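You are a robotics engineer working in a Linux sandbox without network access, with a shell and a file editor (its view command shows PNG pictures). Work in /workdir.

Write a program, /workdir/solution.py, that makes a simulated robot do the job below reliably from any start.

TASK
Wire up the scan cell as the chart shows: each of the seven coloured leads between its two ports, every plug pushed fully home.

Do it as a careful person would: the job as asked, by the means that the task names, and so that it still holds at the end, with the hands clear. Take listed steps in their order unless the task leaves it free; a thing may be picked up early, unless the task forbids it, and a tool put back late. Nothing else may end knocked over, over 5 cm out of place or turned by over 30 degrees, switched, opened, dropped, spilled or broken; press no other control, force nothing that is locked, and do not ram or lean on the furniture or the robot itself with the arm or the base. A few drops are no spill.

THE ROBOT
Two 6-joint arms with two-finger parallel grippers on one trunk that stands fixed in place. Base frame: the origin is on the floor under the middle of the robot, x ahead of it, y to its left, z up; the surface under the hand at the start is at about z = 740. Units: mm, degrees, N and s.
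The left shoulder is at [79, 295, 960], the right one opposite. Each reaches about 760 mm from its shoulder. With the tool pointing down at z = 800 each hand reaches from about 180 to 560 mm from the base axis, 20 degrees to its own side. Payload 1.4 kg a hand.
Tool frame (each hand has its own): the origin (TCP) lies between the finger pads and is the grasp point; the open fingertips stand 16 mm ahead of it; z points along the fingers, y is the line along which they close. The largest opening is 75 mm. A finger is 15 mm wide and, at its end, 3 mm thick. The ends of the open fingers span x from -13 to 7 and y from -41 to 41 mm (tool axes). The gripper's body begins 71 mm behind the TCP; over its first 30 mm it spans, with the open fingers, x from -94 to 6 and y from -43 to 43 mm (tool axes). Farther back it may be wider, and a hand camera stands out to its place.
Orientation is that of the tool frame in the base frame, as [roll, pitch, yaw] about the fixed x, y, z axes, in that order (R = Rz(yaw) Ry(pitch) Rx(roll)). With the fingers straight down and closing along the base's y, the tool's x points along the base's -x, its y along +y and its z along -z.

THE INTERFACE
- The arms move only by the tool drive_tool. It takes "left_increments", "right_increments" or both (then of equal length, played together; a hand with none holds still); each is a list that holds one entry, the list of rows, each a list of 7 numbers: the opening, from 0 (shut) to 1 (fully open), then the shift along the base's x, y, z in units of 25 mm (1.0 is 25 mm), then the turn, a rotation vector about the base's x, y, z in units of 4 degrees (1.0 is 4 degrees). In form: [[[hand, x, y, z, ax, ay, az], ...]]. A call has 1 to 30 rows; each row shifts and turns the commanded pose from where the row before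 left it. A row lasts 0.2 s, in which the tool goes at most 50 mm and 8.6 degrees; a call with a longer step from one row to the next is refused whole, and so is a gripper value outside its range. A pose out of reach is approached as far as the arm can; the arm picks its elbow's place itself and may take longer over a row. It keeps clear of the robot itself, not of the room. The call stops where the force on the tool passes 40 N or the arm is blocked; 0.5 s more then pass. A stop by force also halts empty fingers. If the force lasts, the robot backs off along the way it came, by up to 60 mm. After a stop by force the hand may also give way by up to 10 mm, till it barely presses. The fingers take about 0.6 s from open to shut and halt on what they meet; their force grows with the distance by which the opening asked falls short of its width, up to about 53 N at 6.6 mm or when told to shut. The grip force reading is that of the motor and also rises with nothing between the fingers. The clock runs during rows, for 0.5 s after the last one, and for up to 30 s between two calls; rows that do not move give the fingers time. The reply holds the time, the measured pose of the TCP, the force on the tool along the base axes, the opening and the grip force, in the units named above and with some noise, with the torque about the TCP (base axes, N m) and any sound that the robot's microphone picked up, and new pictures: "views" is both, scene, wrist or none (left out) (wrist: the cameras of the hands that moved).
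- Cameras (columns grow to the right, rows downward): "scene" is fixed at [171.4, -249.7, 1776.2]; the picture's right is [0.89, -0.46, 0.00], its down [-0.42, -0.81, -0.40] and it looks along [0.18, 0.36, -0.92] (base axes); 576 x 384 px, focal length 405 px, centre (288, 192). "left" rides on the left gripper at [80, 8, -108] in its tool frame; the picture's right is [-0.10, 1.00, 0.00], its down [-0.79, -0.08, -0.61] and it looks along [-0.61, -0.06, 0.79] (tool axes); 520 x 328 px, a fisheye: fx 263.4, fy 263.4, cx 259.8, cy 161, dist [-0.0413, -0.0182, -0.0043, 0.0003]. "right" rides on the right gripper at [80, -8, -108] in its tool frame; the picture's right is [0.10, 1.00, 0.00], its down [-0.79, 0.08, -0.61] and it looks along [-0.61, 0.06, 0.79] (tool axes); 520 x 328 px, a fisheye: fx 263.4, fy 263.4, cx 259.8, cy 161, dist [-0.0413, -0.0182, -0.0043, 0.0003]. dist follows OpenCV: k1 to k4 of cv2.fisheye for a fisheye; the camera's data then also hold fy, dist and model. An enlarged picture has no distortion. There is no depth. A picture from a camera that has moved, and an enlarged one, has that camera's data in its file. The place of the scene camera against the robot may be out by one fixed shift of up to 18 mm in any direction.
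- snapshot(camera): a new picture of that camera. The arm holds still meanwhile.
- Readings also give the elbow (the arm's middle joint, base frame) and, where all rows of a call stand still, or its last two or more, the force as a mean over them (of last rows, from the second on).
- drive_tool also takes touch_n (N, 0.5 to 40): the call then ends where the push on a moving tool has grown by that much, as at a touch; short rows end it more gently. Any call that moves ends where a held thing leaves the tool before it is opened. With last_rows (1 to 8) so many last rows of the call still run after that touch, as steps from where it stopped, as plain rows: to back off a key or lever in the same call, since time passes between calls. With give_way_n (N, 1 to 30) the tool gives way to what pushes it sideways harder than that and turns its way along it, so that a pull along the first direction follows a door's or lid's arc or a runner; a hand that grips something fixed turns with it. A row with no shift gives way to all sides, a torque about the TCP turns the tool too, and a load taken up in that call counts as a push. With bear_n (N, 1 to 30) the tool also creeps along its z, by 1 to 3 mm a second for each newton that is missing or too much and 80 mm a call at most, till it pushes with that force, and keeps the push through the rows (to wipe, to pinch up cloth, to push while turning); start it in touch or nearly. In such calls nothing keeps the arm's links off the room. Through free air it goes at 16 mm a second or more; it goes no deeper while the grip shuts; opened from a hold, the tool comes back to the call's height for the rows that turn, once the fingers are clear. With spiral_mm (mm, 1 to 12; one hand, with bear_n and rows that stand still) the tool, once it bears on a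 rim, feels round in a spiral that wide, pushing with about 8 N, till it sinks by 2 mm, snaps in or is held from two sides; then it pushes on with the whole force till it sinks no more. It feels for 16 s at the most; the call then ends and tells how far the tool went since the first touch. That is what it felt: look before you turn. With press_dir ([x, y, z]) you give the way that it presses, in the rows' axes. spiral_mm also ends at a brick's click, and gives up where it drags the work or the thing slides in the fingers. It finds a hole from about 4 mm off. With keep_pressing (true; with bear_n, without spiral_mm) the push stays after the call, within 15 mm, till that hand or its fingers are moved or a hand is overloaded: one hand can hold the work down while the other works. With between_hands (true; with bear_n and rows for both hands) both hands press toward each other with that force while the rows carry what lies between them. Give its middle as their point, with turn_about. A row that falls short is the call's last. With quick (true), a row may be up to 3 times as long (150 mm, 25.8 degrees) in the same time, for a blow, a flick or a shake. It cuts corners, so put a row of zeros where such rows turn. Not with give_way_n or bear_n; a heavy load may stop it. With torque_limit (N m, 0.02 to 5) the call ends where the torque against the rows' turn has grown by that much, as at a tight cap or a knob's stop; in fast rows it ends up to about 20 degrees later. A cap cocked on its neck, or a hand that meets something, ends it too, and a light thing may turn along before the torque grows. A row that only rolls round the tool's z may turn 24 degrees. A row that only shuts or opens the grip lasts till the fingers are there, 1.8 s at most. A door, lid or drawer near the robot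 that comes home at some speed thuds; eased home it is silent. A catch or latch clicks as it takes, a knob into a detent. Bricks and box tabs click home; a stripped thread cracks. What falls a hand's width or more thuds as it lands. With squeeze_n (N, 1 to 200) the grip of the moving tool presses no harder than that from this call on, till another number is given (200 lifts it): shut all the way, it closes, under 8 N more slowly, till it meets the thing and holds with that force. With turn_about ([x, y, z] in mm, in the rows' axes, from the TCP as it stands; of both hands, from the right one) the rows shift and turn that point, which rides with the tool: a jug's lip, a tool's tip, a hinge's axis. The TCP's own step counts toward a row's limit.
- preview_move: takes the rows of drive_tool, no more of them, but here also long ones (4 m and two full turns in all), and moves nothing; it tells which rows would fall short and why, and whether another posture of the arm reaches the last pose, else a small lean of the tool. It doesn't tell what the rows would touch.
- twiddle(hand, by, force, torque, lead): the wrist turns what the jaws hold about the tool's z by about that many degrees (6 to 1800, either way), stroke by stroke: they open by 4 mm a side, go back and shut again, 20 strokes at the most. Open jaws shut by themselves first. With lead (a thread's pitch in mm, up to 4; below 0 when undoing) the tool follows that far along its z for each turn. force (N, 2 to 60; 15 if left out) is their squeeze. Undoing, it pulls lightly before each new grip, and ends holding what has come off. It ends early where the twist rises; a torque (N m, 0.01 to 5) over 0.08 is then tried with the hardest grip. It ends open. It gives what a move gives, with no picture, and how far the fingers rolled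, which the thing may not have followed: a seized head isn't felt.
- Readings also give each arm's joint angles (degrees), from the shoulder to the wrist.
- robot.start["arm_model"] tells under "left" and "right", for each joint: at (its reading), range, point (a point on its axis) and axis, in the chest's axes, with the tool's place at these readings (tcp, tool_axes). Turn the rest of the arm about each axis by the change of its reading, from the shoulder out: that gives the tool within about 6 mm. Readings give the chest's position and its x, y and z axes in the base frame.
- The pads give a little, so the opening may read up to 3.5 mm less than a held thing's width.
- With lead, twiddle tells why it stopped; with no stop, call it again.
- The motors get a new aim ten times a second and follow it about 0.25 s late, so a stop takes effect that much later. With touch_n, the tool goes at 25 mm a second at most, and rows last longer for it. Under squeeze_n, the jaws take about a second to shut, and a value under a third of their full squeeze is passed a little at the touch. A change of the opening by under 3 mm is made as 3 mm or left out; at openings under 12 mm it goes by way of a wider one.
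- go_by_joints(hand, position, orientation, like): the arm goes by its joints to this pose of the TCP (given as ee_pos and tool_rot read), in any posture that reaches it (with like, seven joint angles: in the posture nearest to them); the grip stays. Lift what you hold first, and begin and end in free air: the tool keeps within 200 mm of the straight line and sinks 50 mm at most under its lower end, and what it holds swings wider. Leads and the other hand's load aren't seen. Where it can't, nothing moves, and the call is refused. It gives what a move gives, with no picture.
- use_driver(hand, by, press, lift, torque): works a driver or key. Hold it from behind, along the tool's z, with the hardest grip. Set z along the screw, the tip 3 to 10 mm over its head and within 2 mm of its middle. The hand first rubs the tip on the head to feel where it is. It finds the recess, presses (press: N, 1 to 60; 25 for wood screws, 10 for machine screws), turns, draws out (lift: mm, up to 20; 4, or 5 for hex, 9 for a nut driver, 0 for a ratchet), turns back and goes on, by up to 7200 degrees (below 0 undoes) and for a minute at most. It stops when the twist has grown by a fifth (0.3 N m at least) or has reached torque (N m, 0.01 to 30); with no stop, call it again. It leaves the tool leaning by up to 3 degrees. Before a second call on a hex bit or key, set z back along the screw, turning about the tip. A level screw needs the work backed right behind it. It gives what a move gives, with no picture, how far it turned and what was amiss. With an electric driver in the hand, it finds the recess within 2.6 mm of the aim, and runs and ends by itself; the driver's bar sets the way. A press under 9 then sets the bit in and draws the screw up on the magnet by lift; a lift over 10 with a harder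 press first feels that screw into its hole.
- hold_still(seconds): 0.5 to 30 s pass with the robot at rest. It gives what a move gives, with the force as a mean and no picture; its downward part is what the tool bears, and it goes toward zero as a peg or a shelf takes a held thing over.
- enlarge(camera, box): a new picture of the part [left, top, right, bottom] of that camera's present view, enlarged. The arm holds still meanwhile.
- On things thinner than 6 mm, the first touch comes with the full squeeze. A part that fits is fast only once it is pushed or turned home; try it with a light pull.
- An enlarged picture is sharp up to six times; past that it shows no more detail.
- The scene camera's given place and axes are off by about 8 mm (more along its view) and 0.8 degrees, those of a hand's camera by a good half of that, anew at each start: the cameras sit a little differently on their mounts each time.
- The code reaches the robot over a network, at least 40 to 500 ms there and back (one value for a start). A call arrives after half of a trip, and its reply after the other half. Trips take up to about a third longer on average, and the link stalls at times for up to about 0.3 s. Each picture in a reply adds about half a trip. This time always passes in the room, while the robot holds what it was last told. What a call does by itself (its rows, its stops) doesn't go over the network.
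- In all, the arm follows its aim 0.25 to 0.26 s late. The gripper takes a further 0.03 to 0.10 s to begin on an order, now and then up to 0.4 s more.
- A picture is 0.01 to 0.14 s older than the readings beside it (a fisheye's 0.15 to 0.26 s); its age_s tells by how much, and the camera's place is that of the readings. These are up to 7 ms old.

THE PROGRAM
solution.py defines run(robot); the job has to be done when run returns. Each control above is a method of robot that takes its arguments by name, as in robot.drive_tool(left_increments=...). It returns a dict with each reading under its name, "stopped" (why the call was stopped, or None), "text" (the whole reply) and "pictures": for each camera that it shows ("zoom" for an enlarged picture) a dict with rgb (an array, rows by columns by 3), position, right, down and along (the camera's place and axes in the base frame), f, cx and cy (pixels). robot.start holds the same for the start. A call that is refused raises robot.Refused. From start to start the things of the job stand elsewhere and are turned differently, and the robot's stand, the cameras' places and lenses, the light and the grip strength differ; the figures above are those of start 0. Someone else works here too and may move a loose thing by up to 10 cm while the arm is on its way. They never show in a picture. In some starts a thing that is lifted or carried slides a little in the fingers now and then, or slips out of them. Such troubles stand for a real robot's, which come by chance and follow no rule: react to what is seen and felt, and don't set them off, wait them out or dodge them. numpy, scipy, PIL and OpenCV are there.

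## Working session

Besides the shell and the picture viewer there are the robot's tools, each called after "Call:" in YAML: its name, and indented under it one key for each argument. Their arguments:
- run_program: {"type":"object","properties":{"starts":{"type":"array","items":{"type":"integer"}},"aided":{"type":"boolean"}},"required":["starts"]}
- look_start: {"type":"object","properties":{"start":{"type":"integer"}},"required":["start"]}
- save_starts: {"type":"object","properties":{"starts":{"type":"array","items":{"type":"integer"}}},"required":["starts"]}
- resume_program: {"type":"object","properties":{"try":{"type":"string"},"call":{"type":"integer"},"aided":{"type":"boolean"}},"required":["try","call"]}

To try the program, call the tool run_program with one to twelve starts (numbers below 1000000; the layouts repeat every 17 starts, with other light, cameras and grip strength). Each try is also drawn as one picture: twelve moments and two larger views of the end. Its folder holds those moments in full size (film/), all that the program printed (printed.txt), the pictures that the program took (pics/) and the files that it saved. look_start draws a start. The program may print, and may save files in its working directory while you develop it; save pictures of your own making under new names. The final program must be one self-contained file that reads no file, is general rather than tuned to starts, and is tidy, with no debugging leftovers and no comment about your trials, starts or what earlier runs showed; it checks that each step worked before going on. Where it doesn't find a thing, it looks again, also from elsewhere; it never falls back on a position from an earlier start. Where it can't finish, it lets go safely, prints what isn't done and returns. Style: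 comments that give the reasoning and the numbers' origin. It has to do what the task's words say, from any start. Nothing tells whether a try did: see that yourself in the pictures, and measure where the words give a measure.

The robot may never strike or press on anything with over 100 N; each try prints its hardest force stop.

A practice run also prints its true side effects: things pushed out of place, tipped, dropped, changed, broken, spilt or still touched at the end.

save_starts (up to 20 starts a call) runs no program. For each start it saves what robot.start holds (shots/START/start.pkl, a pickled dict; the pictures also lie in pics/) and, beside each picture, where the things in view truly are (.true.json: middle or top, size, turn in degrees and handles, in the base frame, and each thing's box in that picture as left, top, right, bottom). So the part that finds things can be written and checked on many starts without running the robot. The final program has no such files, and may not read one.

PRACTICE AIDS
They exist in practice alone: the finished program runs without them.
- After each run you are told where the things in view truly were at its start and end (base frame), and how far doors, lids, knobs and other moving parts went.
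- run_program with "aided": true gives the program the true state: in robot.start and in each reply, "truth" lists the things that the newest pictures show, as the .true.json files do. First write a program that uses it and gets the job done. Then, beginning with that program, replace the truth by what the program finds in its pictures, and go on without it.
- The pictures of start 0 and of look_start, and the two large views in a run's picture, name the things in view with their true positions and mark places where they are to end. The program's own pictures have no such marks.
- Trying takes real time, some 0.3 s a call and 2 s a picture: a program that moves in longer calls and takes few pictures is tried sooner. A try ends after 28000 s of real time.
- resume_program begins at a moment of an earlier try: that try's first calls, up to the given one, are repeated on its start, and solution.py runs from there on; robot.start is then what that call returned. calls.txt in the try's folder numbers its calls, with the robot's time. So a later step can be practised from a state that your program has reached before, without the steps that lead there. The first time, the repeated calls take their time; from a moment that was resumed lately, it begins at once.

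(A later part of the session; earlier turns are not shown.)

```bash
cd /workdir && cat src/10_head.py src/20_shapes.py
```

```text
"""Wire up the scan cell: seven coloured leads, fourteen plugs.

The arms' readings are degrees off, while a port leaves about 1.5 mm of play.
So everything is measured with the hand cameras, by fitting the known shapes
of the devices, the plugs and the fingers to the edges in a picture.

Places are given in the cell frame: origin on the table under the middle of
the controller's front, x into the devices, y to the left, z up. A plug's
frame lies in the middle of its body, with x toward its nose. Poses are 4 x 4
matrices; units are mm, degrees and N.
"""
from collections import Counter
from copy import copy
from functools import lru_cache
from itertools import combinations, permutations
from typing import NamedTuple

import cv2
import numpy as np
from scipy import fft
from scipy.linalg import block_diag
from scipy.spatial.transform import Rotation


# ---------------------------------------------------------------- the parts
# Sizes were measured by fitting these shapes to close-ups from many sides.

class Device(NamedTuple):
    y: float             # middle of its front, along the row
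    width: float
    pitch: float         # between its ports
    name_height: float   # of the letters on its top
    light: bool          # grey with black print, not dark with white print
    ports: tuple         # from left to right, as labelled


DEVICES = {
    "LINE SENSOR": Device(310, 94.5, 42, 8.64, False, ("DATA", "SYNC")),
    "LIGHT GATE": Device(195, 59.3, 0, 6.21, False, ("OUT",)),
    "SCAN CONTROLLER": Device(0, 254.8, 40, 8.02, True,
                              ("DATA", "SYNC", "GATE", "LAMP", "STAGE", "POWER")),
    "SIGNAL LAMP": Device(-190, 59.3, 0, 5.38, False, ("IN",)),
    "ROTARY STAGE": Device(-295, 94.5, 42, 7.58, False, ("USB", "POWER")),
    "POWER SUPPLY": Device(-415, 94.5, 42, 7.31, True, ("A", "B")),
}
DEVICE_HEIGHT, DEVICE_DEPTH, DEVICE_ROUNDING = 55.7, 74, 2.2
PORT_HEIGHT = 31.5
PORT_Y = {(name, label): d.y + d.pitch * ((len(d.ports) - 1) / 2 - i)
          for name, d in DEVICES.items() for i, label in enumerate(d.ports)}


class Connector(NamedTuple):
    nose: float          # length of the plug's metal part
    rim: tuple           # outer width and height of the port's bright rim
    keyed: bool          # flat, so that it fits in one attitude only


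RJ45 = Connector(13, (14.7, 10.8), True)
USB = Connector(9, (14.9, 7.4), True)
JACK = Connector(14, (6.1, 6.1), False)
BARREL = Connector(10, (8.15, 8.15), False)


class Lead(NamedTuple):
    hue: float           # as an angle from red; black has none
    saturation: float    # the least that it shows, in deep shade or a blurred picture
    connector: Connector
    ports: tuple


# The rows of the chart "SCAN CELL WIRING".
LEADS = {
    "blue": Lead(220, 0.22, RJ45, (("SCAN CONTROLLER", "DATA"), ("LINE SENSOR", "DATA"))),
    "yellow": Lead(50, 0.3, JACK, (("SCAN CONTROLLER", "SYNC"), ("LINE SENSOR", "SYNC"))),
    "green": Lead(128, 0.16, JACK, (("SCAN CONTROLLER", "GATE"), ("LIGHT GATE", "OUT"))),
    "orange": Lead(20, 0.28, JACK, (("SCAN CONTROLLER", "LAMP"), ("SIGNAL LAMP", "IN"))),
    "purple": Lead(270, 0.14, USB, (("SCAN CONTROLLER", "STAGE"), ("ROTARY STAGE", "USB"))),
    "red": Lead(1, 0.28, BARREL, (("SCAN CONTROLLER", "POWER"), ("POWER SUPPLY", "A"))),
    "black": Lead(None, 0, BARREL, (("ROTARY STAGE", "POWER"), ("POWER SUPPLY", "B"))),
}
PORT_COLOUR = {port: colour for colour, lead in LEADS.items() for port in lead.ports}

BODY = np.array([15, 8, 6.5])   # half the length, width and height of any plug's body
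BOOT = 11                       # length of the cone between body and cable
FULL_OPENING = 75
TIP = np.array([5.5, 0, 16])    # tool frame: the fingertips' corner nearest the camera


# ----------------------------------------------------------------- geometry

inv = np.linalg.inv
norm = np.linalg.norm


def pose(rotation, place):
    result = np.eye(4)
    result[:3, :3], result[:3, 3] = rotation, place
    return result


def shift(x=0.0, y=0.0, z=0.0):
    return pose(np.eye(3), (x, y, z))


def turn(x=0.0, y=0.0, z=0.0):
    """The turn by a rotation vector."""
    return pose(cv2.Rodrigues(np.radians(np.array([x, y, z], float)))[0], (0, 0, 0))


def twist(six):
    """The pose with this shift (first three) and rotation vector (last three)."""
    return shift(*six[:3]) @ turn(*six[3:])


def untwist(T):
    return np.r_[T[:3, 3], Rotation.from_matrix(T[:3, :3]).as_rotvec(degrees=True)]


def between(a, b):
    """The shift and the rotation vector, along fixed axes, from pose a to pose b."""
    return np.r_[(b - a)[:3, 3], untwist(b @ inv(a))[3:]]


def moved(T, way):
    """The inverse of between: the pose that lies this way from T."""
    return pose((turn(*way[3:]) @ T)[:3, :3], T[:3, 3] + way[:3])


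def hinge(point, axis, angle):
    rotation = cv2.Rodrigues(axis * np.radians(angle))[0]
    return pose(rotation, point - rotation @ point)


def apply(T, points):
    return np.asarray(points, float) @ T[:3, :3].T + T[:3, 3]


def unit(v):
    return v / np.maximum(norm(v, axis=-1, keepdims=True), 1e-9)


def heading(T):
    return np.degrees(np.arctan2(T[1, 0], T[0, 0]))


def flat(T):
    """The frame on the table under T, with its heading."""
    return shift(*T[:2, 3]) @ turn(z=heading(T))


def roll(T):
    """How far T is turned about its x from lying flat, either way up."""
    return (np.degrees(np.arctan2(T[2, 1], T[2, 2])) + 90) % 180 - 90


def hand_pose(tip, yaw, lean):
    """The tool with its fingertips at tip, pointing down and, by lean, ahead."""
    return shift(*tip) @ turn(z=yaw) @ turn(y=180 - lean) @ shift(*-TIP)


def home_pose(port):
    """Where a plug is when its body meets the device's front."""
    return shift(-BODY[0], PORT_Y[port], PORT_HEIGHT)


# ------------------------------------------------------------------- shapes
# A shape is a table of edge points, one in a row: place (3), direction of
# the edge (3), way to its brighter side (3; zero where unknown).

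def edges(points, along, bright):
    ones = np.ones((len(points), 3))
    return np.c_[points, along * ones, bright * ones]


def grid(xs, ys, zs):
    return np.stack(np.meshgrid(xs, ys, zs, indexing="ij"), -1).reshape(-1, 3).astype(float)


def arc(cx, cy, rx, ry, start, end):
    a = np.radians(np.linspace(start, end, 24))
    return list(zip(cx + rx * np.cos(a), cy + ry * np.sin(a)))


def stem(x):
    return [(x, -9), (x, 109)]


# The labels' bold sans-serif capitals, 100 high: advance and pen strokes.
GLYPHS = {
    " ": (40, []),
    "A": (105, [[(12, -6), (52.5, 106), (93, -6)], [(30, 33), (75, 33)]]),
    "B": (105, [stem(20), [(20, 92), *arc(58, 72, 24, 20, 90, -90), (20, 52),
                           *arc(60, 30, 28, 22, 90, -90), (20, 8)]]),
    "C": (105, [arc(56, 50, 39.5, 43.3, 35, 325)]),
    "D": (105, [stem(20), [(20, 92), *arc(48, 50, 40.5, 42, 90, -90), (20, 8)]]),
    "E": (97, [stem(20), [(20, 92), (80, 92)], [(20, 50.6), (76, 50.6)], [(20, 8), (83, 8)]]),
    "G": (113, [[*arc(57, 50, 40.5, 43.3, 38, 305), (94, 20), (94, 44.6), (69, 44.6)]]),
    "H": (105, [stem(20), stem(85), [(20, 51.5), (85, 51.5)]]),
    "I": (40, [stem(20)]),
    "L": (89, [stem(20), [(20, 8), (76, 8)]]),
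    "M": (121, [stem(19.5), stem(101.5), [(24, 106), (60.5, -4), (97, 106)]]),
    "N": (105, [stem(19.5), stem(85.5), [(20, 104), (85, -4)]]),
    "O": (113, [arc(56.5, 50, 40, 43.3, 0, 360)]),
    "P": (97, [stem(20), [(20, 92), *arc(55, 67.6, 26.5, 24.4, 90, -90), (20, 43.2)]]),
    "R": (105, [stem(20), [(20, 92), *arc(60, 69, 26.5, 23, 90, -90), (20, 46)],
                [(62, 44), (94, -6)]]),
    "S": (97, [[*arc(48.5, 72, 30, 21.5, 15, 255), *arc(48, 28.5, 33, 22, 75, -165)]]),
    "T": (89, [stem(44.4), [(10, 92), (79, 92)]]),
    "U": (105, [[(19, 109), *arc(52.3, 37, 33.3, 30.4, 180, 360), (85.6, 109)]]),
    "W": (137, [[(9, 106), (38.5, -4), (68.6, 104), (99, -4), (128, 106)]]),
    "Y": (97, [[(10, 106), (48.5, 44), (87, 106)], [(48.5, 44), (48.5, -9)]]),
}
KERNING = {"AT": -11, "TA": -11, "LY": -13, "RY": -5, "L ": -3, "Y ": -3}


def typeset(text):
    """The text in ink, 100 px high in a margin of 20, with its foot in row 20."""
    x, strokes = 0, []
    for i, letter in enumerate(text):
        advance, lines = GLYPHS[letter]
        strokes += [np.round((np.array(line) + (x + 20, 20)) * 8).astype(np.int32)
                    for line in lines]
        x += advance + KERNING.get(text[i:i + 2], 0)
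    ink = np.zeros((141, x + 41), np.uint8)
    cv2.polylines(ink, strokes, False, 255, 1, shift=3)
    ink = cv2.dilate(ink, cv2.getStructuringElement(cv2.MORPH_ELLIPSE, (21, 17)))
    ink[:20] = ink[121:] = 0
    return ink


def print_edges(text, middle, up, height, contrast):
    """The outline of a printed text; contrast is 1 for light ink, -1 for dark."""
    ink = typeset(text)
    axes = np.array([(0, -1, 0), up], float)
    parts = []
    for contour in cv2.findContours(ink, cv2.RETR_LIST, cv2.CHAIN_APPROX_NONE)[0]:
        c = contour[:, 0] - (np.array(ink.shape[::-1]) - 1) / 2
        ahead, behind = unit(np.roll(c, -6, 0) - c), unit(c - np.roll(c, 6, 0))
        keep = (np.sum(ahead * behind, 1) > 0.9) & (np.arange(len(c)) % 20 == 10)   # no corners
        along = unit(ahead + behind)[keep]
        parts.append(edges(middle + c[keep] @ axes * height / 100, along @ axes,
                           contrast * (along[:, ::-1] * (1, -1)) @ axes))
    return np.vstack(parts)


def box_outline(half, rounding, eye, spacing):
    """The silhouette of a rounded box about the origin, as seen from eye."""
    core = np.asarray(half) - rounding
    parts = []
    for axis, along in enumerate(np.eye(3)):
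        for signs in ((-1, -1), (-1, 1), (1, -1), (1, 1)):
            out = np.insert(signs, axis, 0)
            if np.sum((eye - out * core) * out > 0) == 1:   # one of its two faces shows
                count = int(2 * core[axis] / spacing)
                points = out * core + np.linspace(-1, 1, count)[:, None] * along * core
                normal = unit(np.cross(along, points - eye))
                normal *= np.sign(normal @ out)[:, None]
                parts.append(edges(points + rounding * normal, along, normal))
    return np.vstack(parts)


@lru_cache(None)
def device_markings(name):
    """A device's port rims and labels: those on its front, and those on its top."""
    device = DEVICES[name]
    contrast = -1 if device.light else 1
    off_centre = 0.23   # all print lies this much to the left
    front = []
    top = [print_edges(name, (22.5, device.y + off_centre, DEVICE_HEIGHT), (1, 0, 0),
                       device.name_height, contrast)]
    for label in device.ports:
        y = PORT_Y[name, label]
        height = {"POWER": 5.97, "STAGE": 6.82}.get(label, 8.05)   # long words are set smaller
        front.append(print_edges(label, (0, y + off_centre, 14.8), (0, 0, 1), height, contrast))
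        top.append(print_edges(label, (9, y + off_centre, DEVICE_HEIGHT), (1, 0, 0),
                               height, contrast))
        connector = LEADS[PORT_COLOUR[name, label]].connector
        if connector.keyed:
            out = np.repeat([(0, 1, 0), (0, 0, 1), (0, -1, 0), (0, 0, -1)], 6, 0)
            ring = out + out[:, [0, 2, 1]] * np.tile(np.linspace(-0.7, 0.7, 6), 4)[:, None]
        else:
            ring = out = np.c_[np.zeros(24), arc(0, 0, 1, 1, 0, 345)]
        # On grey the 0.95 mm rim does not show, but the darker hole in it does.
        half = np.r_[0, connector.rim] / 2 - 0.95 * device.light
        front.append(edges((0, y, PORT_HEIGHT) + ring * half, np.cross(out, (1, 0, 0)),
                           -contrast * out))
    return np.vstack(front), np.vstack(top)


def row_shape(eye):
    """The six devices as seen from eye."""
    parts = []
    for name, device in DEVICES.items():
        half = np.array([DEVICE_DEPTH, device.width, DEVICE_HEIGHT]) / 2
        middle = np.array([half[0], device.y, half[2]])
        box = box_outline(half, DEVICE_ROUNDING, eye - middle, 1.5)
        box[:, :3] += middle
        if device.light:
            box[:, 6:9] = 0   # may be lighter or darker than the table
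        # Farther back, flanges, fins and fittings break the outline.
        parts.append(box[(box[:, 0] < 4) | ((box[:, 0] < 40) & (box[:, 2] > half[2]))])
        front, top = device_markings(name)
        parts.append(front)
        if eye[2] - DEVICE_HEIGHT > 0.25 * abs(eye[0]):   # at a flatter view the top smears
            parts.append(top)
    return np.vstack(parts)


def plug_shape(eye, inset=0.18):
    """A plug's body and boot as seen from eye. The nose mirrors its surroundings,
    so it has no edges to rely on. The body's rounded edges fade out early, by inset."""
    body = box_outline(BODY - inset, 1.8, eye, 0.8)
    ray = unit(body[:, :3] - eye)
    nearest = body[:, :3] - ray * (np.sum(body[:, 1:3] * ray[:, 1:], 1)
                                   / np.sum(ray[:, 1:] ** 2, 1))[:, None]
    hidden = np.interp(nearest[:, 0], (-28, -15, -12), (3.5, 5, 0))   # radius of cable and boot
    parts = [body[norm(nearest[:, 1:], axis=1) > hidden]]
    across = unit(np.cross((1, 0, 0), eye))
    part = np.linspace(0.1, 0.9, 10)[:, None]
    for out in (across, -across):
        points = (BODY[0] + part * BOOT) * np.array([-1, 0, 0]) + out * (4.7 - 1.7 * part)
        ray = unit(points - eye)
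        cuts = np.sort([(s * (BODY + 0.5) - points) / (ray + 1e-9) for s in (-1, 1)], 0)
        beside_body = cuts[0].max(1) > cuts[1].min(1)
        parts.append(edges(points[beside_body], unit(points[1] - points[0]), out))
    return np.vstack(parts)


PLUG_HULL = np.vstack([grid((-16, 16), (-9, 9), (-7.5, 7.5)), grid((-30, 27), (-4, 4), (-3, 3))])
PLUG_CORNERS = grid(*np.outer(BODY - 0.6, (-1, 1)))
PLUG_CORE = np.vstack([grid(range(-12, 13, 4), (-5, 0, 5), 0), grid(range(-28, -15, 2), 0, 0)])
PLUG_TAIL = grid(range(-34, -21, 2), 0, 0)

# A finger's outline as its camera sees it, from the front edge of the pad round
# the tip to the outer ridge: tool frame, with y counted outward from the pad.
FINGER = np.array([(-26, 0, -11), (-16.5, 0, 2), (-5.5, 0, 15.5), (5.5, 0, 16),
                   (5.5, 2.4, 16), (5.2, 6.7, -11), (8.4, 23.5, -52.7)])


def open_fingers_shape(_eye):
    parts = []
    for side in (1, -1):
        line = (FINGER + (0, FULL_OPENING / 2, 0)) * (1, side, 1)
        outward = [(-1, 0, 1), (-1, 0, 1), (0, 0, 1), (0, 0, 1), (0, side, 0), (0, side, 0)]
        for a, b, out in zip(line, line[1:], outward):
            parts.append(edges(np.linspace(a, b, 22)[3:-3], unit(b - a), np.array(out)))
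    return np.vstack(parts)


def hand_hulls(opening):
    """Convex point sets, in the tool frame, that cover the hand in its own camera."""
    root = np.array([(15, 20, -67), (12, 0, -67), (-66, 0, -67), (-10, 34, -67), (8, 0, -11)])
    hulls = [(piece + (0, opening / 2, 0)) * (1, side, 1) for side in (1, -1)
             for piece in (np.vstack([FINGER[:6], root[4:]]), np.vstack([FINGER[[0, 5, 6]], root]))]
    return hulls + [grid((-94, 15), range(-60, 61, 20), (-66, -130))]


@lru_cache(None)
def hand_surface(opening):
    """Points all over the fingers, the gripper's body and the camera, in the tool frame."""
    z = np.r_[16:-12:-3, -16:-70:-6]
    front = np.interp(z, (-70, -13, 2, 16), (-67, -27.5, -16.5, -5.5))
    ridge = np.interp(z, FINGER[:3:-1, 2], FINGER[:3:-1, 1])
    finger = np.vstack([np.c_[front + part * (TIP[0] - front), opening / 2 + y, z]
                        for part in (0, 0.5, 1) for y in (0 * z, 2.4 + part * (ridge - 2.4))])
    return np.vstack([finger, finger * (1, -1, 1), grid((-94, -44, 6), (-45, 45), (-71, -110)),
                      grid((40, 70, 105), (-30, 0, 30), (-90, -130))])
```

```bash
cd /workdir && cat src/50_job.py
```

```text
# ------------------------------------------------------------------ the job

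CLOSE_UP = (160, 20, 360, 220)   # the part of a hand's picture round its fingertips
SPARE_OPENING = 26               # 5 mm to spare on each side of a plug
NARROW, WIDE = 13.5, 16.5        # the opening reads 15 on a plug, 12 if that lies on its side,
                                 # and 19 across its corners
FLEX = 0.33                      # mm by which the readings run ahead for each newton of push


class Job:
    def __init__(self, robot):
        self.arms = [Arm(robot, "left"), Arm(robot, "right")]
        self.table = Table()
        self.colour = None          # of the lead in work
        self.held = None            # pose of its plug in the hand, in the tool frame
        self.setbacks = Counter()   # for each colour, steps since one of its plugs went in
        self.shifts = Counter()     # how often its plugs were laid aside to make room
        self.snagged = False        # the last plug taken up had another lead round it
        self.dice = np.random.default_rng(0)

    def whim(self):
        """A random cost that grows with the setbacks, so that nothing is tried over and over."""
        return self.dice.uniform(0, 4 * np.clip(self.setbacks[self.colour] - 1, 0, 5))

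    def calibrate(self, arm):
        """Find the camera's mount over bare table, then the row of devices."""
        for steps, sight in ((((-250, 230, 100, 5), (-230, 330, 80, 5), (-250, 120, 80, 5)),
                              arm.sight_fingers),
                             (((-150, 170, 130, 20), (-180, 60, 150, 20), (-170, 280, 150, 20)),
                              lambda: (arm.sight_row(arm.look((60, 20, 460, 240)), 150, 70)
                                       and arm.sight_row(arm.look(CLOSE_UP))))):
            before = arm.state, arm.spread
            for x, y, z, lean in steps:
                arm.move(hand_pose((x, y * arm.sign, z), 0, lean), rest=3)
                if sight():
                    break
                arm.state, arm.spread = before
            else:
                return False
        arm.opening = SPARE_OPENING
        self.park(arm)
        return True

    def park(self, arm, x=-285, y=265, z=300):
        """Go up to where the camera overlooks the table and the other arm has room."""
        goal = hand_pose((x, y * arm.sign - 40, z), 0, 14)
        for _ in range(3):
            rise = max(0, 80 - arm.tip()[2])
            arm.move(shift(z=0.2 * rise) @ arm.tool(), shift(z=rise) @ arm.tool(), goal,
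                     step=45, rest=2)
            if norm(between(arm.tool(), goal)) < 25:
                break

    # ---- taking a plug and laying it down

    def inspect(self, arm, plug, lean, reverse):
        """Look at a plug from close by, with the fingers higher than anything else. Gives
        it as it is found, if it is still there."""
        hover = flat(plug.pose) @ turn(z=reverse) @ hand_pose((-25, 0, 70), 0, lean)
        arm.opening = SPARE_OPENING
        if not arm.move(shift(z=45) @ hover, hover, step=45, rest=2):
            return None
        view = arm.look((160, 0, 360, 200))
        self.table.sight(arm, view)
        self.table.views.append(view)
        views = self.table.views_without(plug.colour, self.table.others(plug))
        guesses = [plug.pose, *(flat(plug.pose) @ shift(z=BODY[2]) @ turn(z=yaw)
                                for yaw in (-12, 12, 180))]
        found = locate(views, views[-1], plug.colour, guesses, 12,
                       PORT_HEIGHT if plug.pose[2, 3] > 26 else 8)
        log("   inspect", found.score, untwist(inv(flat(plug.pose)) @ found.pose))
        return found if found.score > 0.4 else None

    def close_on(self, arm, hold):
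        """Bring the fingers down and shut them gently. Their place is corrected on the way,
        as it takes only 5 mm to set them down on the plug."""
        ahead = -unit(hold.tool[:3, 0] * (1, 1, 0))
        landing = shift(*hold.landing * ahead) @ hold.tool
        beside = landing @ shift(y=hold.sidestep)
        legs = [(hold.entry, 20, *(shift(z=z) @ beside for z in (55, 30, 19)))]
        if hold.sidestep:
            legs.append((hold.entry, 6, shift(z=15) @ beside, shift(z=15) @ landing))
        if hold.entry < hold.opening:
            legs += [(opening, 6, landing) for opening in (hold.entry, SPREAD)]
        elif hold.landing:
            legs.append((hold.entry, 6, shift(z=4) @ landing))
        arm.opening = hold.entry
        for opening, step, *goals in legs + [(hold.opening, 6, shift(z=1.5) @ hold.tool)]:
            if opening != arm.opening:
                arm.grip(opening)
            if not arm.move(*goals, step=step):
                return False
            log("   leg", between(goals[-1], arm.tool()), arm.force)
        for _ in range(3):
            miss = arm.tip() - apply(hold.tool, TIP)
            if miss[2] > 6:   # the fingers stand on something
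                return False
            if arm.force[2] > 8:   # they bear on the table: ease off
                miss[2] = -arm.force[2] / 10
            if abs(miss @ ahead) < 2.5 and abs(miss[2]) < 1.5:
                break
            arm.move(shift(*-0.8 * miss) @ arm.tool(), step=4)
            log("   fix", between(hold.tool, arm.tool()), arm.force)
        # A firm squeeze would crush a cable that is caught beside the plug onto the finger.
        arm.grip(0, GENTLE)
        log("   gentle", arm.width)
        return True

    def pick(self, arm, plug, hold):
        """Take a plug up by its body. Tells whether the hand has it, and nothing else."""
        widest = 21 if 20 < abs(roll(plug.pose)) < 70 else WIDE   # or else a cable is pinched too
        if not (self.close_on(arm, hold) and 11.5 < arm.width < widest):
            arm.grip(hold.opening)
            return False
        # Shutting centres the plug between the pads and squares it to them.
        tool = arm.tool()
        seen = inv(tool) @ plug.pose
        along, across = unit(seen[:3, 0] * (1, 0, 1)), np.array([0, -np.sign(seen[0, 0]), 0])
        self.held = pose(np.c_[along, across, np.cross(along, across)], seen[:3, 3] * (1, 0, 1))
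        arm.grip(0)
        # First slide it out from under a lead that lies across one of its ends.
        way = 35 * (self.table.crossed(plug, -45, -8) - self.table.crossed(plug, 6, 32))
        if plug.pose[0, 3] > -40:
            way = -35
        out = shift(*min(way, -50 - plug.pose[0, 3]) * flat(plug.pose)[:2, 0], 6) @ tool
        if not arm.move(out, shift(z=35) @ out, step=12, rest=2):
            return False
        if self.table.crossed(plug, -45, 32) and self.is_snagged(arm, plug.colour):
            # Carried off like that, it would tear the other lead out of its ports.
            self.snagged = True
            self.put_down(arm, flat(out @ self.held) @ shift(z=BODY[2]))
            return False
        return True

    def see_held(self, arm, colour):
        """A picture of the plug in the hand, and the plug as it shows there."""
        view = arm.look(CLOSE_UP)
        rolls = (90,) if arm.width < NARROW else (0,) if arm.width < WIDE else (39, -39)
        return view, max((fit_held(view, colour, arm.tool() @ self.held, turn(x=angle))
                          for angle in rolls), key=lambda plug: plug.score)

    def is_snagged(self, arm, colour):
        """Whether another lead lies on the plug in the hand. One that only lies on its cable
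        slides off when the hand rises."""
        view, plug = self.see_held(arm, colour)
        points = apply(plug.pose, grid(range(-22, 9, 2), range(-5, 6, 2), 4))[None]
        hidden = np.max([occupied([view], other, points) for other in LEADS if other != colour], 0)
        log("   snag", plug.score, np.mean(hidden * (occupied([view], colour, points) == 0)))
        return np.mean(hidden * (occupied([view], colour, points) == 0)) > 0.1 + 0.02 * self.whim()

    def carry(self, arm, plug, goal, rest=0):
        path = carry_path(arm.tool() @ self.held, goal, self.table.other_end(plug))
        tools = [T @ inv(self.held) for T in path]
        # A stop takes effect 0.25 s late, so go slowly where another lead might pull taut.
        step = 12 if self.table.crossed(plug, -150, 32) else 30
        return (arm.move(*filter(arm.reaches, tools[:-1]), tools[-1], step=step, rest=rest)
                and arm.width > 10)

    def put_down(self, arm, place):
        tool = place @ inv(self.held)
        # If the plug has tipped in the fingers, set it down askew: the camera must stay clear.
        excess = max(0, np.degrees(np.arcsin(-tool[2, 0])) - LEAN - 2)
        tool = shift(z=0.3 * excess) @ hinge(place[:3, 3], tool[:3, 1], excess) @ tool
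        if arm.move(shift(z=12) @ tool, step=15):
            arm.move(shift(z=2) @ tool, step=5)
        arm.grip(SPARE_OPENING)
        self.held = None

    def set_aside(self, arm):
        """Lay the plug in the hand down in the open, to be taken anew."""
        plug = Plug(self.colour, arm.tool() @ self.held, 1.0)
        way = way_out(self.table, arm, plug, arm.tool(), self.whim)
        place = shift(*(-40, 0) if way is None else way[:2], BODY[2]) @ flat(plug.pose)
        # A keyed plug that was on its side falls flat if it is let go rolled by more than
        # 39 degrees. Past 52 the gripper's body would come near the table.
        rolls = (52, -52) if self.wrong_way_round(arm) else ()
        for angle in sorted(rolls, key=lambda _: self.dice.random()):
            rolled = shift(z=6) @ place @ turn(x=angle)
            tool = rolled @ inv(self.held)
            if can_take(arm, tool) and self.table.clearance(apply(tool, hand_surface(30))) > 10:
                place = rolled
                break
        log("   ASIDE", way, roll(place))
        if arm.move(shift(z=max(0, 30 - plug.pose[2, 3])) @ arm.tool(),
                    shift(z=max(plug.pose[2, 3], 30) - BODY[2]) @ place @ inv(self.held), step=15):
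            self.put_down(arm, place)
            arm.move(shift(*25 * place[:3, 2]) @ arm.tool(), step=15)

    def wrong_way_round(self, arm):
        return LEADS[self.colour].connector.keyed and not NARROW < arm.width < WIDE

    def tow(self, plug, limit):
        """Draw a plug into the open by its cable, if there is a hold with less trouble than
        limit. Tells whether there was."""
        arms = sorted(self.arms, key=lambda arm: (arm.tip()[2] > 200,
                                                  arm.sign * (arm.middle() - plug.pose[1, 3])))
        holds = [hold for hold in cable_holds(self.table, plug)
                 if hold.crowding < 15 and hold.trouble() < limit]
        for hold in sorted(holds, key=lambda hold: hold.trouble() + self.whim())[:20]:
            for arm in (arm for arm in arms if can_take(arm, hold.tool)):
                way = way_out(self.table, arm, plug, hold.tool, self.whim)
                if way is None:
                    continue
                log("TOW", arm.side[0], hold.trouble(), apply(hold.tool, TIP), way)
                if arm is not arms[0]:
                    self.park(arms[0])
                if arm.move(shift(z=75) @ hold.tool) and self.close_on(arm, hold) and arm.width > 1:
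                    tool = arm.tool()
                    arm.move(*(shift(*part * way + (0, 0, high)) @ tool
                               for part, high in ((0.15, 14), (0.9, 14), (1, 4))), step=15)
                arm.grip(hold.opening)
                return True
        return False

    # ---- plugging in

    def check_held(self, arm, colour):
        """Measure how the plug sits in the hand, as it may have slid or tipped. Tells whether
        it can be pushed home like that."""
        view, plug = self.see_held(arm, colour)
        log("   held", plug.score, untwist(inv(arm.tool() @ self.held) @ plug.pose), shows([view], colour, plug.pose, PLUG_TAIL))
        if plug.score < 0.4 or shows([view], colour, plug.pose, PLUG_TAIL) < 0.2:
            return False
        self.held = inv(arm.tool()) @ plug.pose
        # Held farther back it would tip under the push; farther ahead, the fingers would
        # meet the device first.
        return -12.5 < apply(inv(self.held), TIP)[0] < -3

    def approach(self, arm, goal, nose, *detour, rest):
        poses = arm.run_up(goal @ inv(self.held), apply(self.held, nose))
        return arm.move(*detour, *poses, step=25, rest=rest)

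    def line_up(self, arm, touch, nose, *detour):
        """Stop just short of the port and take a bearing there, which shows how far off such
        an approach ends. At the pose touch the nose would just enter."""
        for _ in range(3):
            if not self.approach(arm, touch @ shift(-6), nose, *detour, rest=2) or arm.width < 10:
                return False
            view = arm.look(CLOSE_UP)
            seen = self.table.sight(arm, view, arm.tool() @ self.held)
            miss = apply(inv(touch) @ arm.tool() @ self.held, nose) - nose
            log("   dry", miss, untwist(inv(touch) @ arm.tool() @ self.held)[3:])
            if seen and miss[0] < -1.5 and norm(miss[1:]) < 5:
                return True
            detour = ()
        return False

    def press(self, arm, touch, nose, boldly):
        """Slide the plug in and push it home. Tells whether it snapped in."""
        snaps = arm.snaps
        free = self.approach(arm, touch @ shift(1.5), nose, rest=0)
        log("   entry", apply(inv(touch) @ arm.tool() @ self.held, nose) - nose, arm.force)
        mouth = shift(-1.5) @ arm.aim
        home = shift(nose[0] - BODY[0]) @ mouth
        # A light push takes the nose in by 4 mm or more, unless it has missed.
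        free = free and arm.send([(shift(5.5) @ mouth, 7)], 2, 1)
        depth = apply(inv(touch) @ arm.tool() @ self.held, nose)[0] - nose[0] - FLEX * arm.push
        log("   depth", depth, apply(inv(touch) @ arm.tool() @ self.held, nose)[1:], arm.force)
        for force in (23, 29):
            if free and arm.snaps == snaps and depth > (1 if boldly else 3):
                # Held for long, a firm push would count as a blocked arm.
                arm.send([(home, 8), (home, force), (home, force), (home, 0)], 2, 0)
                log("   pushed", apply(inv(touch) @ arm.tool() @ self.held, nose) - nose, arm.force)
                if apply(inv(touch) @ arm.tool() @ self.held, nose)[0] - nose[0] < 5:
                    break
        if arm.snaps > snaps:
            if arm.push:
                arm.send([(arm.aim, 0)], 2, 0)
            return True
        arm.send([(mouth, 0), (shift(-16) @ mouth, 0)], 5, 0)
        return False

    def insert(self, arm, plug, port):
        home = home_pose(port)
        length = LEADS[plug.colour].connector.nose
        touch, nose = home @ shift(-length), np.array([BODY[0] + length, 0, 0])
        # Tipped down, the plug is seen against the table. Against a device its far end is lost.
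        show = shift(-100, 0, 35) @ home @ turn(y=20)
        if not self.carry(arm, plug, show, rest=2) or self.wrong_way_round(arm):
            return
        # The camera looks along the plug, so height and slope are what it judges least well.
        for rise, slope in ((0, 0), (0, 3), (1.5, 0), (-1.5, -2)):
            aim = shift(z=rise) @ touch @ shift(*nose) @ turn(y=-NOSE_UP - slope) @ shift(*-nose)
            if not (self.check_held(arm, plug.colour)
                    and self.line_up(arm, aim, nose, shift(-22, 0, 20) @ aim @ inv(self.held))):
                return
            if self.press(arm, aim, nose, rise != 0):
                log("   SEATED", untwist(inv(home) @ arm.tool() @ self.held))
                arm.grip(SPARE_OPENING)
                self.table.seated.add(port)
                self.held, self.setbacks[plug.colour] = None, 0
                return
            log("   MISSED")
            if not arm.move(shift(-25, 0, 20) @ aim @ inv(self.held), show @ inv(self.held), rest=2):
                return

    # ---- one step after the other

    def handlings(self, plug, port):
        """Ways of dealing with a plug, the best first: arm, lean, reverse, and the place to
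        lay it down at, or None to plug it in."""
        arms = sorted(self.arms, key=lambda arm: arm.sign * (arm.middle() - PORT_Y[port]))
        for arm in plugging_arms(arms, plug, port):
            yield arm, LEAN, 0, None
        for reverse in (0, 180):
            for lean in (LEAN, 10, -10):
                tool = grasp(plug.pose, lean, reverse)
                held = inv(grasp(shift(z=BODY[2]), lean, reverse)) @ shift(z=BODY[2])
                for arm in (arm for arm in arms if can_take(arm, tool)):
                    place = staging_place(self.table, self.arms, arm, plug, held, port)
                    if place is not None:
                        yield arm, lean, reverse, place

    def advance(self, plug, port):
        """Plug a plug in, or else bring it to where that can be done."""
        for arm, lean, reverse, place in self.handlings(plug, port):
            if self.table.clearance(apply(grasp(plug.pose, lean, reverse), hand_surface(22))) > 2:
                break
        else:
            self.tow(plug, np.inf)
            return
        log("DIRECT" if place is None else "RELAY", arm.side, lean, reverse, place is None or untwist(place)[[0, 1, 5]])
        if not self.take(arm, plug, lean, reverse):
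            return
        if place is None:
            self.insert(arm, plug, port)
        elif self.carry(arm, plug, place @ shift(-15, 0, 45)):
            self.put_down(arm, place)

    def take(self, arm, plug, lean, reverse):
        """Get a plug into the hand, or else into the open. Tells whether the hand has it."""
        found = self.inspect(arm, plug, lean, reverse)
        if found is None or abs(heading(inv(flat(plug.pose)) @ found.pose)) > 30:
            if self.setbacks[plug.colour] > 2:   # it hasn't just been moved, but is hard to make out
                self.tow(found or plug, np.inf)
            return False
        hold = body_hold(self.table, found, lean, reverse)
        log("   hold", hold.opening, hold.landing, hold.trouble(), hold.clutter, hold.sidestep, hold.entry)
        # Cables give way to the fingers, so they are put up with if need be.
        hopeless = hold.crowding > 30 or not arm.reaches(shift(-10) @ hold.tool)
        blocked, self.snagged = hopeless or self.snagged or hold.crowding > 14, False
        if self.tow(found, 40 * blocked + hold.clutter - 10 + self.whim() - self.whim()):
            return False
        return not hopeless and self.pick(arm, found, hold)

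    def make_room(self, order):
        """Lay aside a plug that the next lead would bury, if there is a good place for it.
        Tells whether there was."""
        middle = np.mean([PORT_Y[port] for port in LEADS[order[0]].ports])
        buried = {plug.colour for plug in self.table.loose
                  if enclosing(order[0], plug.pose[:3, 3]) > 0.5 and plug.colour != order[0]
                  and len(self.table.open_ports(plug.colour)) == 2 and self.shifts[plug.colour] < 4}
        # Of two twins the outer one goes first.
        for plug in sorted(self.table.loose, key=lambda plug: -abs(plug.pose[1, 3] - middle)):
            arm = self.arms[int(plug.pose[1, 3] < self.arms[0].middle())]
            if plug.colour not in buried or not can_take(arm, grasp(plug.pose)):
                continue
            place = refuge(self.table, arm, plug, order[:order.index(plug.colour)])
            if place is None:
                buried.remove(plug.colour)
            elif norm((place - plug.pose)[:2, 3]) > 25:
                log("CLEAR", plug.colour, untwist(flat(plug.pose)))
                log("   to", untwist(place)[[0, 1, 5]])
                self.colour, self.table.loose = plug.colour, self.table.others(plug)
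                self.shifts[plug.colour] += 1
                if self.take(arm, plug, LEAN, 0) and arm.move(shift(z=35) @ place @ inv(self.held), step=20):
                    self.put_down(arm, place)
                return True
        return False

    def withdraw(self):
        """Lay down whatever a hand still holds, and park it."""
        for arm in self.arms:
            if arm.opening == 0 and arm.width > 10 and self.held is not None:
                self.set_aside(arm)
            if arm.opening == 0:
                arm.grip(SPARE_OPENING)
            if arm.tip()[2] < 280 or abs(arm.tip()[1] + 40) < 240 or arm.tip()[0] > -260:
                self.park(arm)
        self.held = None

    def step(self):
        order = choose_order(self.table, self.setbacks)
        log("order", *(colour[:3] for colour in order))
        if len(self.table.open_ports(order[0])) == 2 and self.make_room(order):
            return
        self.colour = order[0]
        plug, port = choose_plug(self.table, self.arms, self.colour, self.whim)
        log("CHOSE", plug.colour, untwist(flat(plug.pose)), port)
        self.table.loose = self.table.others(plug)
        self.setbacks[self.colour] += 1
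        self.advance(plug, port)

    def verify(self):
        """Look down on each plug, and strike off any that stands out of its port."""
        for y in (310, 195, 80, 0, -80, -190, -295, -415):
            arm = self.arms[int(y < self.arms[0].middle())]
            if arm is self.arms[1] and self.arms[0].tip()[2] < 200:
                self.park(self.arms[0])
            arm.opening = FULL_OPENING
            arm.move(hand_pose((-70, y, 115), 0, 8), rest=2)
            self.table.views = [arm.look((160, 20, 360, 150))]
            self.table.sight(arm, self.table.views[0])
            for port in [port for port in self.table.seated if abs(PORT_Y[port] - y) < 25]:
                plug = self.table.in_port(port)
                log("verify", plug.colour, plug.score, untwist(inv(home_pose(port)) @ plug.pose))

    def work(self):
        if not all(self.calibrate(arm) for arm in self.arms):
            return
        for _ in range(ROUNDS):
            self.table.views = []
            self.table.survey(self.arms)
            if len(self.table.seated) == len(PORT_Y) or not self.table.loose:
                break
            self.step()
            self.withdraw()
        self.verify()
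        self.withdraw()


ROUNDS = 27


def run(robot):
    job = Job(robot)
    job.work()
    for port in PORT_Y:
        if port not in job.table.seated:
            print("Not done: no", PORT_COLOUR[port], "plug in", *port)
```

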